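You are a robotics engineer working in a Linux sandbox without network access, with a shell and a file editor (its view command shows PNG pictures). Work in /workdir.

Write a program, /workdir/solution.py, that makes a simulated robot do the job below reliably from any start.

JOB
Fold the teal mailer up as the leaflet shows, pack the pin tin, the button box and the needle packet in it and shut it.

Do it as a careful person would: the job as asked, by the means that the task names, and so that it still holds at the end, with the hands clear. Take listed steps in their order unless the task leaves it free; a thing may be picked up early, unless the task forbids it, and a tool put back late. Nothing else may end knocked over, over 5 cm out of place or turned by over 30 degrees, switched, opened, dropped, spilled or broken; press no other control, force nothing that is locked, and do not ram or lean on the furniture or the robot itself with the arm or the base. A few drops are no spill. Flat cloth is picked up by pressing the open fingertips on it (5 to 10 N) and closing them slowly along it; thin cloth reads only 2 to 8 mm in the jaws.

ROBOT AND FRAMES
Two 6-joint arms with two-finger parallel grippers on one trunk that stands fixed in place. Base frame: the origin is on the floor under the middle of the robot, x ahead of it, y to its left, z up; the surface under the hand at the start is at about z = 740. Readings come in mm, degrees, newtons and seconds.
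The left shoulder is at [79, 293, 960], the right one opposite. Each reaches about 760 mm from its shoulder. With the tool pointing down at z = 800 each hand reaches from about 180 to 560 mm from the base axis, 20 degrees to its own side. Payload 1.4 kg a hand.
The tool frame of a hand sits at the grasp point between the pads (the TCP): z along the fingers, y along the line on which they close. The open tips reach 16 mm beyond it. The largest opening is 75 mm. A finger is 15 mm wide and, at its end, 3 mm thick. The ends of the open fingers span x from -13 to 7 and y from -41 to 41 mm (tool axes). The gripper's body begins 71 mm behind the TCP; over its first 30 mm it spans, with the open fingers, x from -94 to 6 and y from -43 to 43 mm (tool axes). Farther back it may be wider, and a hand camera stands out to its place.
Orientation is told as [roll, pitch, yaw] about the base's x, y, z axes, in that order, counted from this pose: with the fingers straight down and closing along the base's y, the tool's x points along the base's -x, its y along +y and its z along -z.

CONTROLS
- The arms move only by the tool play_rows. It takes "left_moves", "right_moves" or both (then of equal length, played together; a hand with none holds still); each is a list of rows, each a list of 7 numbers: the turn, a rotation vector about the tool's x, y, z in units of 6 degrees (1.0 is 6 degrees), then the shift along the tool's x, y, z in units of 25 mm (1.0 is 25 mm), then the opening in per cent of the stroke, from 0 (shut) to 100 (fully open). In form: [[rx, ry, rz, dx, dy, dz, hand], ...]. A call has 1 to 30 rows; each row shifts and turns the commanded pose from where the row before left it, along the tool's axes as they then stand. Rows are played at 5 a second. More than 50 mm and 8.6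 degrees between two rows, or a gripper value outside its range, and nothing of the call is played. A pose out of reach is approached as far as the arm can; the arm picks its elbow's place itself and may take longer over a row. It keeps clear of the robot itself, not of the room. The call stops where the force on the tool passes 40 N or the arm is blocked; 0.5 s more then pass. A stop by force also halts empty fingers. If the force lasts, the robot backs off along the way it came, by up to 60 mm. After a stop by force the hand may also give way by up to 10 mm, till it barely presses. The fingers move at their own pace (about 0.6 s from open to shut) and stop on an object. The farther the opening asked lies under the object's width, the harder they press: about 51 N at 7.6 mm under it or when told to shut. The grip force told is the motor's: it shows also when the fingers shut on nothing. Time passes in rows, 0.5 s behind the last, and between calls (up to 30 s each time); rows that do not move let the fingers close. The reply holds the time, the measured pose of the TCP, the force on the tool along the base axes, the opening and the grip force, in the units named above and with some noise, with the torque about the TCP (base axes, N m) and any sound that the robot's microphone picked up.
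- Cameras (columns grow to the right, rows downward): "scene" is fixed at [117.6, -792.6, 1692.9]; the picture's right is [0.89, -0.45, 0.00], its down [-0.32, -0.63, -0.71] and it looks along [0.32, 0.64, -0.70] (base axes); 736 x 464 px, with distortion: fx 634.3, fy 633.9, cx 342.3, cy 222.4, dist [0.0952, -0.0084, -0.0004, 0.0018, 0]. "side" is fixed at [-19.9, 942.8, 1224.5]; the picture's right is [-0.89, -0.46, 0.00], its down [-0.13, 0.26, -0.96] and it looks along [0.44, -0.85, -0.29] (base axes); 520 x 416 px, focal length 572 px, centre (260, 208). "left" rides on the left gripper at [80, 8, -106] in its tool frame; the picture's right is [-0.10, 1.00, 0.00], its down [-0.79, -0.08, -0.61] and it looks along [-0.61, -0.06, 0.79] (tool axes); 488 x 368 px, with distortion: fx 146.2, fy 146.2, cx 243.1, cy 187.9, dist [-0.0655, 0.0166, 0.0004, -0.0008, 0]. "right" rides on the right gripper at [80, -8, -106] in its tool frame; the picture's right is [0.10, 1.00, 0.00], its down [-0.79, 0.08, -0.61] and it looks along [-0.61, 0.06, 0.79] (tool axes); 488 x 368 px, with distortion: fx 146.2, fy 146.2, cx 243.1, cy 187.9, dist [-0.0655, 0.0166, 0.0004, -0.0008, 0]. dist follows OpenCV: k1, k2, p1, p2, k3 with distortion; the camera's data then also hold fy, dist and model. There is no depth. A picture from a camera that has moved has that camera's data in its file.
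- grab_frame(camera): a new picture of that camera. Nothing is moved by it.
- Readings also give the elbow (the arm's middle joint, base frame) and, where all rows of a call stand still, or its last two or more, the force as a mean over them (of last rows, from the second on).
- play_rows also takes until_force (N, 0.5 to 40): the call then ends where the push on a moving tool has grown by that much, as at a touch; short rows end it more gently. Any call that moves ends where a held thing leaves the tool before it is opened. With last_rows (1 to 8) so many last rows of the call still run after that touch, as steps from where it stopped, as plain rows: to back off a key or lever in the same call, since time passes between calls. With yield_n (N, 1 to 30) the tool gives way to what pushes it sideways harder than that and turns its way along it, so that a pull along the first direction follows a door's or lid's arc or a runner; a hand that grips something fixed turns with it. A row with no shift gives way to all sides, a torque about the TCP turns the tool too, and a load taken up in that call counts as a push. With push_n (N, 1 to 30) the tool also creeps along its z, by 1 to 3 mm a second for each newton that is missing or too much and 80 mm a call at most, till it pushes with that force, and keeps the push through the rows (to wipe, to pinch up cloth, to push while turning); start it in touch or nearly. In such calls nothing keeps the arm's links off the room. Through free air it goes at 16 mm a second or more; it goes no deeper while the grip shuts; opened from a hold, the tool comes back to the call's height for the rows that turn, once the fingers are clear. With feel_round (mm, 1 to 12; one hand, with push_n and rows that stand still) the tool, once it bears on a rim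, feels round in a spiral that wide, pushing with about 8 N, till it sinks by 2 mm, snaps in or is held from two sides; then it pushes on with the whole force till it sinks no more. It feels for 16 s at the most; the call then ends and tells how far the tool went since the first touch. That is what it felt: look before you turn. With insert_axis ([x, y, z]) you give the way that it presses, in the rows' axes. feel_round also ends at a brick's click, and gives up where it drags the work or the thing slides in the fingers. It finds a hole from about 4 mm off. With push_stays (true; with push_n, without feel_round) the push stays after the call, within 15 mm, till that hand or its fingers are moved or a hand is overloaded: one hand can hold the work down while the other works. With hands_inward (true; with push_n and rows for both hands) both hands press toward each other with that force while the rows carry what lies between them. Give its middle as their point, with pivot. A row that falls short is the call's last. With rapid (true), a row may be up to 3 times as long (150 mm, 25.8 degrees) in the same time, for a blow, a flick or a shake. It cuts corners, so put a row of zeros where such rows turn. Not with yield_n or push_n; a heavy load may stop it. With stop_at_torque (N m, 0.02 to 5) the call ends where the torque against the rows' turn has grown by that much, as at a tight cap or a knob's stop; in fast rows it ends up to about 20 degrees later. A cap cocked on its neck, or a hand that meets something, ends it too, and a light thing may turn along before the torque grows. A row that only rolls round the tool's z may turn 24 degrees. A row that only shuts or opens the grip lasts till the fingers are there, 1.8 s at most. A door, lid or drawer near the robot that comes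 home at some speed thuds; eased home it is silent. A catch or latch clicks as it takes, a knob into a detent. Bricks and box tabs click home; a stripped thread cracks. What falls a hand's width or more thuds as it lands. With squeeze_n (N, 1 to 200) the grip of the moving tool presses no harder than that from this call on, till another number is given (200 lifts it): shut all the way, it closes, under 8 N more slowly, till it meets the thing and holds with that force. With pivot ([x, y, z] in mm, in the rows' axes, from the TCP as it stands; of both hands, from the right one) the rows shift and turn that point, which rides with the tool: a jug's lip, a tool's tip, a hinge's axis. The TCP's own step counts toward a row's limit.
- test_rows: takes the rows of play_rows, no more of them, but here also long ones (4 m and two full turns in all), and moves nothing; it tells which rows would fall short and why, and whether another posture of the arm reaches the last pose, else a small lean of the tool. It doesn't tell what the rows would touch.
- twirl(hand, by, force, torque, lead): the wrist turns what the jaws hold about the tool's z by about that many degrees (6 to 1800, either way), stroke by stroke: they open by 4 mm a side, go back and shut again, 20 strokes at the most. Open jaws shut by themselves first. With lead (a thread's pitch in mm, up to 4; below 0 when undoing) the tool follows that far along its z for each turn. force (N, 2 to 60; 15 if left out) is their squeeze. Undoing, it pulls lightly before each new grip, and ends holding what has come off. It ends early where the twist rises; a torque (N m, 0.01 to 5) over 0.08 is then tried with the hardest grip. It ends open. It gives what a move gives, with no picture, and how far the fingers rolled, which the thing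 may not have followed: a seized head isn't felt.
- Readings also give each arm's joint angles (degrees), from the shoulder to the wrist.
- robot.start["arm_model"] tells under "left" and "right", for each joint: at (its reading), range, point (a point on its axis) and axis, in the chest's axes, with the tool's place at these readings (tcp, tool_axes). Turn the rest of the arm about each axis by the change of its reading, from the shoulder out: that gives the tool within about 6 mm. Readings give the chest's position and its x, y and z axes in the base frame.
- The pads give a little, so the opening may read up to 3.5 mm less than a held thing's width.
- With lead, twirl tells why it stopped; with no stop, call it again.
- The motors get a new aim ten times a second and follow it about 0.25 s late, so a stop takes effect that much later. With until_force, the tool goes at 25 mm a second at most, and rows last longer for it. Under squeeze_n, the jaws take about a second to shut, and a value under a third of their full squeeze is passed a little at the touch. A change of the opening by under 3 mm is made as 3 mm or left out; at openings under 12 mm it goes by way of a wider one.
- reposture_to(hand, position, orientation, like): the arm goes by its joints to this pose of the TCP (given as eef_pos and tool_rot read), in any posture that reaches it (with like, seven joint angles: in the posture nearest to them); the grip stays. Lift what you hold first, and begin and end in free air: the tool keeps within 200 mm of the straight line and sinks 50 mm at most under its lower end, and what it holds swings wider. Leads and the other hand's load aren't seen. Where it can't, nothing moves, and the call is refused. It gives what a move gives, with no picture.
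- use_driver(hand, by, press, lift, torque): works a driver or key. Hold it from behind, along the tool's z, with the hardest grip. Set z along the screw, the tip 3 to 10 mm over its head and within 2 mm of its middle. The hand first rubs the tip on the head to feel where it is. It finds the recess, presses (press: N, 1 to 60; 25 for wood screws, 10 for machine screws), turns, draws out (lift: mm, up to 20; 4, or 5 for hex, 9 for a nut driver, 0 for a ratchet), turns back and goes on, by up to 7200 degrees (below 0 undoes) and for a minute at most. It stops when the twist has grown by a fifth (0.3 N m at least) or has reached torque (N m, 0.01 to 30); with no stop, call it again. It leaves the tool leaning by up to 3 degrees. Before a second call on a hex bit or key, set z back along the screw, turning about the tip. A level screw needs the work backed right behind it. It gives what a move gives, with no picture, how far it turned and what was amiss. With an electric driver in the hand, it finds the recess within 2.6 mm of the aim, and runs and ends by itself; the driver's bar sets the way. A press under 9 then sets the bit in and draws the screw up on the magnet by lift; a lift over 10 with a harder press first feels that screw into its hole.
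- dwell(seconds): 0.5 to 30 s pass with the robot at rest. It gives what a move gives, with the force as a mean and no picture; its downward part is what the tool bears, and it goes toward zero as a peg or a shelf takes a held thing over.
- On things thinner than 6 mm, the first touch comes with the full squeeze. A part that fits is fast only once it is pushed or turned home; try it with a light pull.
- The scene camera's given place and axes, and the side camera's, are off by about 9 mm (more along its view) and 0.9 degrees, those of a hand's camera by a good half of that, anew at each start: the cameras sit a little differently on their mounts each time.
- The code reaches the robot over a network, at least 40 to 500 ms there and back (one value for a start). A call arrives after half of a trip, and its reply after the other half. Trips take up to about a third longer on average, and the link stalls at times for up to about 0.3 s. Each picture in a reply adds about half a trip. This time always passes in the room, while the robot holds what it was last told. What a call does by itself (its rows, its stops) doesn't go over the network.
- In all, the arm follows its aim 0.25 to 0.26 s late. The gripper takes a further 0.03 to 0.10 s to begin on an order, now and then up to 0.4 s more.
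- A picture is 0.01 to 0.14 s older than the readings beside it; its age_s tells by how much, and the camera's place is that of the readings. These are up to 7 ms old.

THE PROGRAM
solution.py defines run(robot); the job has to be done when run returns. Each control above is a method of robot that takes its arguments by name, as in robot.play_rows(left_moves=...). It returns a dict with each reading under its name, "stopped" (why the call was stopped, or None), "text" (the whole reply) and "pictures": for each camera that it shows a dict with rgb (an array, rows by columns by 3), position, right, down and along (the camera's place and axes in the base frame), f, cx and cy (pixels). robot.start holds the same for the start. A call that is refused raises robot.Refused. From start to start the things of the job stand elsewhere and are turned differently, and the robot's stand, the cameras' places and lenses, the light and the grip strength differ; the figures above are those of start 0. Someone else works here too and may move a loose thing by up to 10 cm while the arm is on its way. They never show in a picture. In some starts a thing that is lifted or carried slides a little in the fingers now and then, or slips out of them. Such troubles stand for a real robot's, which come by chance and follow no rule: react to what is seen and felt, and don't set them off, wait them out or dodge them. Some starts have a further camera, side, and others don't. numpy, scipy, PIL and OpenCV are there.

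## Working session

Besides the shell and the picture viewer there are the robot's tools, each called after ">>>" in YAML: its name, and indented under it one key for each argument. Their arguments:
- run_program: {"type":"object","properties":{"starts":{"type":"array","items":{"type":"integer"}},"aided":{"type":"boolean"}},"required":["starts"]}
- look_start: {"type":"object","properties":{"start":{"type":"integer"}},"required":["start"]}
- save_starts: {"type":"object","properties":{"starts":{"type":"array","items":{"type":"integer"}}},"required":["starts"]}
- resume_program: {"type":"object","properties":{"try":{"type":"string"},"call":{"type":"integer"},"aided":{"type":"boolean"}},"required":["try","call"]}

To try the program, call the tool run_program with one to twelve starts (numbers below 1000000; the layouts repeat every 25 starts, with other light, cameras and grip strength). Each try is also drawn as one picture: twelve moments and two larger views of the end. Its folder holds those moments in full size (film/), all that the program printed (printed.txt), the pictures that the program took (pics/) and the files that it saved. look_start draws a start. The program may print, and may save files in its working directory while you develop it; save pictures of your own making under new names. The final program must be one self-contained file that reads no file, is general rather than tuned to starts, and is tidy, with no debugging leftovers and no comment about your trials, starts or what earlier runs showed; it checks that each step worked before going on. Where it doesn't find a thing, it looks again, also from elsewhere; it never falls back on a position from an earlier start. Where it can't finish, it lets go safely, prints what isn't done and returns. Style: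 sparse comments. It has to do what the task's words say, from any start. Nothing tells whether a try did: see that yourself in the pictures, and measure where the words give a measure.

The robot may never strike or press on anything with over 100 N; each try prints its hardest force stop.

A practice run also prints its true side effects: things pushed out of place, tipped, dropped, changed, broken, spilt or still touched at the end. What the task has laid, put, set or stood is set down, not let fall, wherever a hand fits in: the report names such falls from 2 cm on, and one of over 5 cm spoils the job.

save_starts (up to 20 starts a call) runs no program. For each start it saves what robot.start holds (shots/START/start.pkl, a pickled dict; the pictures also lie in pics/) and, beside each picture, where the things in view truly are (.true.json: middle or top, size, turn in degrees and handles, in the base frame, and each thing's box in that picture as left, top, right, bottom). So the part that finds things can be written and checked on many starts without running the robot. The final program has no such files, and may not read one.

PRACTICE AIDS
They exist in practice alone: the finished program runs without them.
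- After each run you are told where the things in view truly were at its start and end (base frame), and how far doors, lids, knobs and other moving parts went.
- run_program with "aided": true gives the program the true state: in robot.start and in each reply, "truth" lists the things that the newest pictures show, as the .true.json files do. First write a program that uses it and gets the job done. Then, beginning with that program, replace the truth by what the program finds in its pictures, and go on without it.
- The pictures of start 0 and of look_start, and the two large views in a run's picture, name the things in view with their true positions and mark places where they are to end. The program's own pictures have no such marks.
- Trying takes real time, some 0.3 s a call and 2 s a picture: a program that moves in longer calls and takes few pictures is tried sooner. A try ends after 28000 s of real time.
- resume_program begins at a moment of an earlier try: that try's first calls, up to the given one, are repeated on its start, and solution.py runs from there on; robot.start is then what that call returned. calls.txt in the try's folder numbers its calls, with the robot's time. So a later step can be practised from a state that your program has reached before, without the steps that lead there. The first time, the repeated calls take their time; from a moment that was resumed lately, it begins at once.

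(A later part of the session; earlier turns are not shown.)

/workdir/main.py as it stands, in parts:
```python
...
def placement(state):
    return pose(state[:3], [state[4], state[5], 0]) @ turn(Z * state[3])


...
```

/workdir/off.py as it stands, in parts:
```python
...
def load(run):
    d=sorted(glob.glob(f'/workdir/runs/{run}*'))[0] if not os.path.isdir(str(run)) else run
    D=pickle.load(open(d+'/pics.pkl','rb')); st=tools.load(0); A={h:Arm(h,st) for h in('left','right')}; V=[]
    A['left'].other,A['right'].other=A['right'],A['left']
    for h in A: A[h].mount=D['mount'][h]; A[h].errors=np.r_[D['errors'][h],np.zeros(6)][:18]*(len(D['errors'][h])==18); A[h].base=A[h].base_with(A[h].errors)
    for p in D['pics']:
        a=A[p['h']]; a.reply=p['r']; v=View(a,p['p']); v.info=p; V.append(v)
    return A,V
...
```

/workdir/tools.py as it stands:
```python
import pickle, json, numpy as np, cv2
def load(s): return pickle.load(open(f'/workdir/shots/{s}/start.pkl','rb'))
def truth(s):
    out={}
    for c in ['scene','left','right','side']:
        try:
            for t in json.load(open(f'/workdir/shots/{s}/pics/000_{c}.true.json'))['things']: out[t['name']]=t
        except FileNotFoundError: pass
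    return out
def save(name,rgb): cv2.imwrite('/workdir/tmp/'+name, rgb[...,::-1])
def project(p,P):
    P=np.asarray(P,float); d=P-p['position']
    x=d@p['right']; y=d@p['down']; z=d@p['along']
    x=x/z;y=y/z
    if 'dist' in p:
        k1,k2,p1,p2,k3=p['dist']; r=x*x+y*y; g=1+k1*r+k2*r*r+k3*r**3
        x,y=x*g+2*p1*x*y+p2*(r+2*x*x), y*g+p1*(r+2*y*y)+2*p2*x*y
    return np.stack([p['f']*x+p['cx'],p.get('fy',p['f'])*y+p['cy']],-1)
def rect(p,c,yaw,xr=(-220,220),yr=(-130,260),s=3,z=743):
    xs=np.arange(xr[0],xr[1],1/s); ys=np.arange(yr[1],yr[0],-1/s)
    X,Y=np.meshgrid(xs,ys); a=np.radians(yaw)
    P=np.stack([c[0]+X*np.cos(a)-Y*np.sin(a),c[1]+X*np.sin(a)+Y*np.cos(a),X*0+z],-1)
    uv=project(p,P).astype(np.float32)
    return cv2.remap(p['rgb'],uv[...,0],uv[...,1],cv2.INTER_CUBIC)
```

```bash
cd /workdir && cat > tmp/t31.py <<'E'
import sys; sys.path.insert(0,'/workdir')
from off import *
for d in sorted(glob.glob('/workdir/runs/06[678]*')):
  out=[]
  for k in (8,10,12,13):
    if not os.path.exists(d+f'/state{k:02d}.pkl'): continue
    s=pickle.load(open(d+f'/state{k:02d}.pkl','rb'))
    for a in s['arms']:
        if a.hold is not None:
            P=inv(placement(s['truth']))@a.pose; H=a.hold
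            ang=lambda P:90-np.degrees(np.arctan(P[2,1]/P[1,1]))
            out.append(f"{a.name[0]} hold{ang(H):.0f} pose{ang(P):.0f} true{s['truth'][SLOT['front']]:.0f} yaw{np.degrees(np.arctan(P[0,1]/P[1,1])):.0f}")
  print(d[14:],' | '.join(out))
E
python3 tmp/t31.py; ./lg 068_start32 6 6
```

```text
066_start1 l hold89 pose90 true90 yaw-0 | r hold87 pose87 true88 yaw0 | r hold87 pose87 true88 yaw-0
066_start21 
066_start8 l hold88 pose87 true87 yaw0 | r hold86 pose85 true85 yaw-0
066_start9 l hold88 pose87 true87 yaw-0 | r hold86 pose85 true86 yaw0 | r hold86 pose86 true88 yaw0 | l hold89 pose89 true89 yaw0
067_start14 
067_start3 l hold86 pose85 true86 yaw-0 | r hold86 pose85 true85 yaw-1 | r hold86 pose85 true88 yaw-0 | l hold90 pose89 true89 yaw-0
067_start46 l hold86 pose86 true86 yaw-0 | r hold86 pose85 true86 yaw0
067_start5 l hold88 pose89 true89 yaw-0 | r hold87 pose87 true87 yaw-0 | r hold87 pose87 true88 yaw0 | l hold90 pose90 true90 yaw0
068_start27 l hold86 pose86 true86 yaw0 | r hold86 pose85 true85 yaw0
068_start29 l hold87 pose88 true89 yaw0 | r hold87 pose87 true87 yaw1 | r hold87 pose87 true88 yaw0 | l hold90 pose89 true90 yaw-0
068_start31 
068_start32 l hold87 pose86 true86 yaw0 | r hold86 pose86 true86 yaw0 | r hold86 pose86 true88 yaw0
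== 068_start32
[6] fold the front wall t=382 call=145 F23| look l #25 431,-20,176 err 0.6,-1.0,-0.2 mv 2 front 47/47 back 81/83| push lag 0.8| look l #26 430,-19,176 err -0.5,-0.1,0.1 mv 1 front 100/86
```

```bash
cd /workdir; ls; wc -l src/*
```

```text
__pycache__
build.sh
dev.py
dr
dry.py
dryrun.py
ed.py
exp.py
fake.py
geo.py
kin.py
lg
main.py
off.py
pics
remeasure.py
runs
see.py
shots
sol
solution.py
src
start0
steps.py
steps2.py
tab.py
tmp
tools.py
trc
vis.py
  111 src/a_geometry.py
  145 src/b_arm.py
  157 src/c_shapes.py
  268 src/d_vision.py
  183 src/e_rig.py
  139 src/f_poses.py
  331 src/g_bench.py
  467 src/h_job.py
 1801 total
```

```bash
cd /workdir; cat src/a_geometry.py src/b_arm.py src/e_rig.py
```

```text
"""Folds the teal mailer, packs the three items in it and shuts it.

Lengths are in mm and angles in degrees. The mailer's frame lies in the middle of its floor,
with x along the front wall and y toward the lid.
"""
import copy
import re

import cv2
import numpy as np
from scipy.ndimage import binary_opening, minimum_filter1d
from scipy.optimize import minimize
from scipy.spatial import cKDTree
from scipy.spatial.distance import cdist

X, Y, Z = np.eye(3)
TABLE = 740.0
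CARD = 3.0
TIP = np.array([0.0, 0.0, 16.0])


class Setback(Exception):
    """A step did not go as planned."""


# ---------------------------------------------------------------- geometry

def unit(v):
    return np.asarray(v, float) / np.linalg.norm(v)


def cos_sin(angle):
    return np.cos(np.radians(angle)), np.sin(np.radians(angle))


def wrap(angle, period=360):
    return (angle + period / 2) % period - period / 2


def pose(position=(0, 0, 0), rotvec=(0, 0, 0)):
    T = np.eye(4)
    T[:3, :3] = cv2.Rodrigues(np.radians(np.asarray(rotvec, float)))[0]
    T[:3, 3] = position
    return T


def turn(rotvec, about=(0, 0, 0)):
    T = pose(rotvec=rotvec)
    T[:3, 3] = about - T[:3, :3] @ about
    return T


def inv(T):
    return np.linalg.inv(T)


def rotvec_of(T):
    return np.degrees(cv2.Rodrigues(np.ascontiguousarray(T[:3, :3]))[0].ravel())


def apply(T, points):
    return np.asarray(points, float) @ T[:3, :3].T + T[:3, 3]


def blend(A, B, t):
    T = A @ pose(rotvec=t * rotvec_of(inv(A) @ B))
    T[:3, 3] = A[:3, 3] + t * (B[:3, 3] - A[:3, 3])
    return T


def raised(T, height):
    return pose(Z * height) @ T


def backed(T, distance):
    return T @ pose(-Z * distance)


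def lean(toward_x=0.0, toward_y=0.0):
    """Direction of fingers that point down, with the wrist leaning by these angles."""
    return -unit([np.tan(np.radians(toward_x)), np.tan(np.radians(toward_y)), 1])


def tool(point, along, camera_side, at=TIP):
    """Tool pose that puts the tool's point `at` on `point`."""
    z = unit(along)
    x = unit(camera_side - z * np.dot(camera_side, z))
    T = np.eye(4)
    T[:3, :3] = np.c_[x, np.cross(z, x), z]
    T[:3, 3] = point - T[:3, :3] @ at
    return T


def chain_end(lengths, folds):
    """End point and direction of a chain of hinged panels."""
    angles = np.cumsum(folds)
    return np.array(cos_sin(angles)) @ lengths, angles[-1]


def around(point, radius):
    return point + radius * np.array([[0, 0, 0]] + [[*cos_sin(angle), 0] for angle in range(0, 360, 45)])


def slopes(function, x, indices=None, step=0.05):
    """Derivatives of a vector function, one column for each index."""
    x = np.asarray(x, float)
    here = function(x)
    shifts = np.eye(len(x))[slice(None) if indices is None else indices]
    return np.stack([(function(x + step * shift) - here) / step for shift in shifts], -1)


# ---------------------------------------------------------------- arms

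LIMITS = np.array([[-148, 173], [-88, 118], [24, 175], [-88, 88], [2, 178], [-118, 118]])
STIFFNESS = np.array([5, 5, 4, 0.25, 0.25, 0.2])  # N m per degree
FRICTION = np.array([0.18, 0.3, 0.2, 0.35, 0.3, 0.4])  # degrees by which a joint trails its aim
ZEROED_AT = np.array([400.0, 300.0, 800.0])  # about here the readings fit whatever the joints' offsets
SHOULDER = np.array([60.0, 300.0, 960.0])
UPPER_ARM, FOREARM, ELBOW_KINK = 264.0, 252.24, 13.76
FINGER_HEIGHT = [0, 6, 12, 21, 28, 34, 42, 50, 59, 66, 76]
FINGER_BACK = [-8, -11, -17, -26, -33, -40, -52, -68, -88, -92, -92]
FINGER_THICKNESS = [3, 3, 3.5, 5, 7, 9, 12, 16, 21, 23, 23]


def finger_points(width, heights=FINGER_HEIGHT, across=7):
    points = []
    for height in heights:
        back = np.interp(height, FINGER_HEIGHT, FINGER_BACK)
        outer = width / 2 + np.interp(height, FINGER_HEIGHT, FINGER_THICKNESS)
        points += [[x, y, TIP[2] - height] for x in np.linspace(back, 7, 2 + int((7 - back) / across))
                   for y in (-outer, outer)]
    return np.array(points)


GRIPPER_SPHERES = np.array(
    [[x, y, z, 0] for x in np.linspace(-94, 6, 9) for y in np.linspace(-43, 43, 7) for z in (-71, -85)
     if abs(y) > 40 or x < -90 or x > 5]
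    + [[-44, 0, z, 30] for z in range(-100, -170, -14)]
    + [[x, 0, -106, 6] for x in range(-10, 80, 12)] + [[80, 0, -108, 18]], float)


def camera_pose(picture):
    return tool(picture["position"], picture["along"], np.array(picture["right"]), np.zeros(3))


class Arm:
    """Kinematics and calibration of one arm. All poses are true ones, not readings."""

    def __init__(self, name, reply):
        self.name, self.reply = name, reply
        self.side = 1 if name == "left" else -1
        self.mirror = np.diag([1.0, self.side, 1, 1])
        self.errors = np.zeros(18)  # joint offsets, the camera's shift and turn, the base's shift and turn
        self.base = np.eye(4)
        self.zeroed = self.solve(tool(apply(self.mirror, ZEROED_AT), -Z, -X, np.zeros(3)))[0]
        self.mount = inv(self.reading) @ camera_pose(reply["pictures"][name])
        self.tip_in_camera = None
        self.opening = self.width
        self.lead, self.trim = np.zeros((2, 6))  # what the commands add against friction and against sag
        self.other = self.aim = self.command = self.hold = None

    def links(self, q):
        radial = np.array([*cos_sin(-q[0]), 0])
        normal = np.array([-radial[1], radial[0], 0])
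        c, s = cos_sin(np.array([q[1], q[1] + q[2] - ELBOW_KINK, q[1] + q[2] + q[3], q[4], q[5], q[1] + q[2]]))
        shoulder = SHOULDER + 20 * radial
        elbow = shoulder + UPPER_ARM * (radial * s[0] + Z * c[0])
        wrist = elbow + FOREARM * (radial * s[1] + Z * c[1])
        forward, level = radial * s[2] + Z * c[2], radial * c[2] - Z * s[2]
        z = forward * s[3] - normal * c[3]
        x = level * c[4] - np.cross(z, level) * s[4]
        hand = wrist + 74 * forward
        T = tool(hand + 44 * x, z, x, -166.3 * Z)
        joints = np.array([shoulder, elbow, elbow + 60 * (Z * s[5] - radial * c[5]), wrist, hand, hand - 50 * level])
        return self.mirror @ T @ self.mirror, apply(self.mirror, joints)

    def nominal(self, q):
        return self.links(q)[0]

    def forward(self, q):
        return self.base @ self.nominal(q)

    def base_with(self, errors):
        here, there = self.nominal(self.zeroed)[:3, 3], self.nominal(self.zeroed + errors[:6])[:3, 3]
        return turn(errors[15:18], here) @ pose(errors[12:15] + here - there)

    def corrected(self, reading, joints, errors):
        return self.base_with(errors) @ self.nominal(joints + errors[:6]) @ inv(self.nominal(joints)) @ reading

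    def solve(self, T):
        """Joint angles for a pose, and their least margin to the limits."""
        x, _, z, point = (self.mirror @ inv(self.base) @ T @ self.mirror)[:3].T
        hand = point - 44 * x - 166.3 * z - SHOULDER
        azimuth = np.degrees(np.arctan2(hand[1], hand[0]))
        radial = np.array([*cos_sin(azimuth), 0])
        normal = np.array([-radial[1], radial[0], 0])
        pitch = np.degrees(np.arctan2(z @ radial, z[2]))
        c, s = cos_sin(pitch)
        out, up = hand @ radial - 74 * s - 20, hand[2] - 74 * c
        span = np.clip(np.hypot(out, up), 30, UPPER_ARM + FOREARM - 0.01)
        q2 = np.degrees(np.arctan2(out, up) - np.arccos((UPPER_ARM**2 + span**2 - FOREARM**2) / (2 * UPPER_ARM * span)))
        q3 = np.degrees(np.arccos((span**2 - UPPER_ARM**2 - FOREARM**2) / (2 * UPPER_ARM * FOREARM))) + ELBOW_KINK
        level = radial * c - Z * s
        q = np.array([-azimuth, q2, q3, wrap(pitch - q2 - q3), 90 + np.degrees(np.arcsin(np.clip(z @ normal, -1, 1))),
                      -np.degrees(np.arctan2(x @ np.cross(z, level), x @ level))])
        margins = (q - self.errors[:6] - LIMITS.T) * [[1], [-1]]
        return q, margins.min() - max(0, np.hypot(out, up) - span)

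    def aim_at(self, T):
        """Sets the aim and returns the command that takes the tool there."""
        q = self.solve(T)[0]
        self.aim, self.lead = T, np.clip(self.lead + q - self.solve(self.aim)[0], -FRICTION, FRICTION)
        return self.nominal(q - self.errors[:6] + self.lead + self.trim) @ inv(self.forward(q)) @ T

    def true_up(self):
        """At rest in free air: has the next command make up for what the tool is off its aim."""
        miss = self.solve(self.aim)[0] - self.solve(self.pose)[0]
        strain = self.lead + miss
        self.trim = np.clip(self.trim + strain - np.clip(strain, -FRICTION, FRICTION), -1.2, 1.2)
        self.lead = np.clip(strain + 3 * miss, -FRICTION, FRICTION)

    def loaded(self, T, force, at=TIP):
        """The aim at which the soft joints exert `force` while the tool rests at T."""
        q = self.solve(T)[0]
        torques = force @ slopes(lambda a: apply(self.forward(a), at), q) * np.degrees(1e-3)
        return self.forward(q + torques / STIFFNESS) @ inv(self.forward(q)) @ T

    def spheres(self, T, width):
        joints = apply(self.base, self.links(self.solve(T)[0])[1])
        hand = np.r_[np.pad(finger_points(width), ((0, 0), (0, 1))), GRIPPER_SPHERES]
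        hand[:, :3] = apply(T, hand[:, :3])
        return np.vstack([hand] + [np.c_[np.linspace(joints[i], joints[i + 1], n), np.full(n, radius)]
                                   for i, n, radius in ((4, 4, 42), (3, 4, 38), (2, 10, 38), (1, 2, 52), (0, 8, 38))])

    @property
    def joints(self):
        return np.delete(self.reply[self.name + "_joint angles"], 2)

    @property
    def reading(self):
        roll, pitch, yaw = self.reply[self.name + "_tool_rot"]
        return pose(self.reply[self.name + "_eef_pos"], Z * yaw) @ turn(Y * pitch) @ turn(X * roll) @ turn(Y * 180)

    @property
    def pose(self):
        return self.corrected(self.reading, self.joints, self.errors)

    @property
    def force(self):
        return np.array(self.reply[self.name + "_contact_force"])

    @property
    def width(self):
        return self.reply[self.name + "_gripper_width"]


# ---------------------------------------------------------------- motion

JOINT_WEIGHTS = np.array([1, 1, 1, 1, 1, 0.5])


class Rig:
    """Moves both arms by true poses and keeps them clear of the room and of each other."""

    def __init__(self, robot):
        self.robot = robot
        self.arms = self.left, self.right = [Arm(name, robot.start) for name in ("left", "right")]
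        self.left.other, self.right.other = self.right, self.left
        self.random = np.random.default_rng(1)
        self.near, self.far, self.left_end, self.right_end = 0.0, np.full(GRID.shape[1], 520.0), 0.0, 1e3
        self.middle = 0.0
        self.clicks = 0
        self.settle()

    def note(self, reply):
        for arm in self.arms:
            arm.reply = reply
        self.clicks += bool(re.search(r"heard:.*click", reply["text"]))
        return reply

    def settle(self):
        for arm in self.arms:
            arm.command, arm.aim = arm.reading, arm.pose

    def wait(self, seconds):
        self.note(self.robot.dwell(seconds=seconds))

    def picture(self, arm):
        return View(arm, self.robot.grab_frame(camera=arm.name)["pictures"][arm.name])

    def move(self, arm, poses, opening=None, step=20, rest=1):
        """Goes through the poses. A single opening is set at once, a list of them along the way."""
        poses = np.reshape(poses, (-1, 4, 4))
        if opening is not None and not np.ndim(opening):
            arm.opening, opening = opening, None
        self.play([{arm: (T, arm.opening if opening is None else opening[i])} for i, T in enumerate(poses)], step, rest)

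    def move_both(self, legs, step=20, rest=1):
        self.play([{arm: (T, arm.opening) for arm, T in leg.items()} for leg in legs], step, rest)

    def jaws(self, arm, opening, rest=3):
        self.move(arm, arm.aim, opening, rest=rest)

    def play(self, legs, step, rest):
        rows, leg_of_row = {arm: [] for arm in self.arms}, []
        for index, leg in enumerate(legs):
            goals = {arm: leg.get(arm, (arm.aim, arm.opening)) for arm in self.arms}
            commands = {arm: arm.aim_at(goals[arm][0]) for arm in self.arms}
            changes = [inv(arm.command) @ commands[arm] for arm in self.arms]
            count = 1 + int(max(max(np.linalg.norm(D[:3, 3]) / step, np.linalg.norm(rotvec_of(D)) / min(8, 0.7 * step))
                                for D in changes))
            for arm in self.arms:
                path = [blend(arm.command, commands[arm], t) for t in np.linspace(0, 1, count + 1)]
                for A, B, opening in zip(path, path[1:], np.linspace(arm.opening, goals[arm][1], count + 1)[1:]):
                    D = inv(A) @ B
                    rows[arm].append(np.r_[rotvec_of(D) / 6, D[:3, 3] / 25, min(100, opening / 0.75)].tolist())
                arm.command, arm.opening = commands[arm], goals[arm][1]
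            leg_of_row += [index] * count
        for arm in self.arms:
            rows[arm] += [[0] * 6 + rows[arm][-1][6:]] * rest
        for first in range(0, len(leg_of_row) + rest, 30):
            moves = {arm.name + "_moves": rows[arm][first:first + 30] for arm in self.arms}
            reply = self.note(self.robot.play_rows(**moves))
            reason = reply["stopped"] or ("out of reach" if "out of reach" in reply["text"] else None)
            if reason:
                number = re.search(r"row (\d+)", reason)
                row = min(first + (int(number[1]) - 1 if number else 0), len(leg_of_row) - 1)
                for arm in self.arms:
                    arm.command, arm.opening = arm.reading, rows[arm][row][6] * 0.75
                if "left the tool" in reason:
                    return self.play(legs[leg_of_row[row]:], step, rest)
                self.settle()
                raise Setback(reason)

    def table_margins(self, points):
        """Room between points and the leaflet, the reels and the robot's platform."""
        x, y, z = points[:, :3].T
        return [np.interp(y, GRID[0, :, 1], self.far) + 0.3 * (z - TABLE) - x,
                np.maximum(y - self.right_end, z - TABLE - 90),
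                np.maximum(np.maximum(x - 166, z - 868), np.minimum(x - 86, 800 - z))]

    def margins(self, arm, T, opening, other, things):
        """Room left at a pose; `other` are the other arm's spheres, `things` a tree of points to keep off."""
        spheres = arm.spheres(T, opening)
        centres, index = spheres[:, :3], np.arange(len(spheres))
        housing = np.linalg.norm(centres - apply(arm.mirror, SHOULDER - 20 * Z), axis=1) - 90
        gaps = self.table_margins(centres) + [
            np.where(index < len(index) - 20, housing, np.inf),
            np.where(index < 24, np.inf, centres[:, 2] - TABLE + 8),
            (cdist(centres, other[:, :3]) - other[:, 3]).min(1) - 5,
            things.query(centres, distance_upper_bound=120)[0]]
        return np.r_[(gaps - spheres[:, 3]).min(1), 3 * arm.solve(T)[1]]

    def clearance(self, arm, poses, opening, things):
        other = arm.other.spheres(arm.other.pose, arm.other.opening)
        return min(self.margins(arm, T, opening, other, things).min() for T in poses)

    def things(self):
        return cKDTree(np.zeros((1, 3)))

    def travel(self, arm, goal, opening=None):
        """Goes to a pose through free air, by the first route that leaves room."""
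        opening = arm.opening if opening is None else opening
        widest, things = max(opening, arm.opening), self.things()
        wanted = min(20, self.clearance(arm, [arm.aim, goal], widest, things) - 2)

        def joints(T):
            return np.clip(arm.solve(T)[0], *(LIMITS.T + arm.errors[:6] + [[5], [-5]]))

        def route(lift_from, lift_to, by_home):
            stops = [raised(arm.aim, lift_from)] * (lift_from > 0) + [self.home_pose(arm)] * by_home
            stops = [arm.solve(arm.aim)[0], *map(joints, stops + [raised(goal, lift_to)] * (lift_to > 0)), arm.solve(goal)[0]]
            return [arm.forward(q) for a, b in zip(stops, stops[1:])
                    for q in np.linspace(a, b, 2 + int((abs(b - a) / [4, 4, 5, 7, 7, 8]).max()))[1:]]

        best = -np.inf, None
        for choice in sorted(np.ndindex(4, 4, 2), key=lambda c: c[0] + c[1] + 2.5 * c[2]):
            poses = route(50 * choice[0], 50 * choice[1], choice[2])
            best = max(best, (self.clearance(arm, poses, widest, things), poses), key=lambda option: option[0])
            if best[0] >= wanted:
                break
        self.move(arm, best[1], opening, step=40)
        arm.true_up()

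    def home_pose(self, arm):
        return tool([330, self.middle + 300 * arm.side, 905], lean(8, 8 * arm.side), 0.6 * arm.side * Y - X)

    def go_home(self, arm):
        if not np.allclose(arm.aim, self.home_pose(arm), atol=0.2):
            self.travel(arm, self.home_pose(arm))

    def viewpoints(self, arm, target, distance, count):
        """Poses from which the hand's camera sees the target over its fingers, with their joint angles."""
        options, things = [], self.things()
        for _ in range(4000):
            T = tool(np.zeros(3), lean(*self.random.uniform(-40, 40, 2)), np.array([*self.random.normal(size=2), 0]))
            camera = T @ arm.mount
            sight = camera[:3, :3] @ unit(self.random.uniform([-0.5, -0.6, 1], [0.5, -0.2, 1]))
            T = pose(target - camera[:3, 3] - sight * distance * self.random.uniform(0.85, 1.2)) @ T
            if sight[2] < -0.7 and arm.solve(T)[1] > 10 and self.clearance(arm, [T], 75, things) > 25:
                options.append(T)
                if len(options) == count:
                    break
        options = options or [self.home_pose(arm)]
        return options, np.array([arm.solve(T)[0] for T in options]) * JOINT_WEIGHTS

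    def tour(self, arm, target, distance, count):
        """Viewpoints that differ as much as they can."""
        options, angles = self.viewpoints(arm, target, distance, 12 * count)
        taken = []
        while len(taken) < min(count, len(options)):
            taken.append(cdist(angles, angles[taken] if taken else [angles.mean(0)]).min(1).argmax())
        return [options[i] for i in sorted(taken, key=lambda i: angles[i, 5])]

    def share_shown(self, arm, T, points):
        """The share of the points that the hand's camera sees, past its own fingers and the other arm."""
        camera, other = T @ arm.mount, arm.other.spheres(arm.other.pose, arm.other.opening)[::3]
        local, centres = apply(inv(camera), points), apply(inv(camera), other[:, :3])
        u, v = (local[:, :2] / local[:, 2:].clip(1)).T
        nearest = (centres @ local.T / (local**2).sum(1)).clip(0, 1)[..., None] * local
        hidden = (np.linalg.norm(nearest - centres[:, None], axis=2) < other[:, 3:] + 7).any(0)
        return np.mean((abs(u) < 1.6) & (v > -1.2) & (v < (1.3 * abs(u) - 0.55).clip(-0.15, 1.2)) & ~hidden)

    def glances(self, arm, points, distance, like, count=3, merit=lambda eye: 0):
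        """Pictures of some points: first a good one from a posture like the given one, then from elsewhere."""
        target = points.mean(0)
        options, angles = self.viewpoints(arm, target, distance, 60)
        eyes = np.array([(T @ arm.mount)[:3, 3] for T in options])
        scores = np.array([self.share_shown(arm, T, points) + merit(eye) + 0.4 * unit(eye - target)[2]
                           - 0.3 * np.linalg.norm(eye - target) / distance for T, eye in zip(options, eyes)])
        scores -= (1 - cdist(eyes, points).min(1) / 160).clip(0)
        scores -= np.linalg.norm(angles - arm.solve(like)[0] * JOINT_WEIGHTS, axis=1) / 700
        for _ in range(count):
            best = scores.argmax()
            self.travel(arm, options[best])
            yield self.picture(arm)
            scores -= 0.5 * np.exp(-((np.linalg.norm(eyes - eyes[best], axis=1) / 130) ** 2))
```

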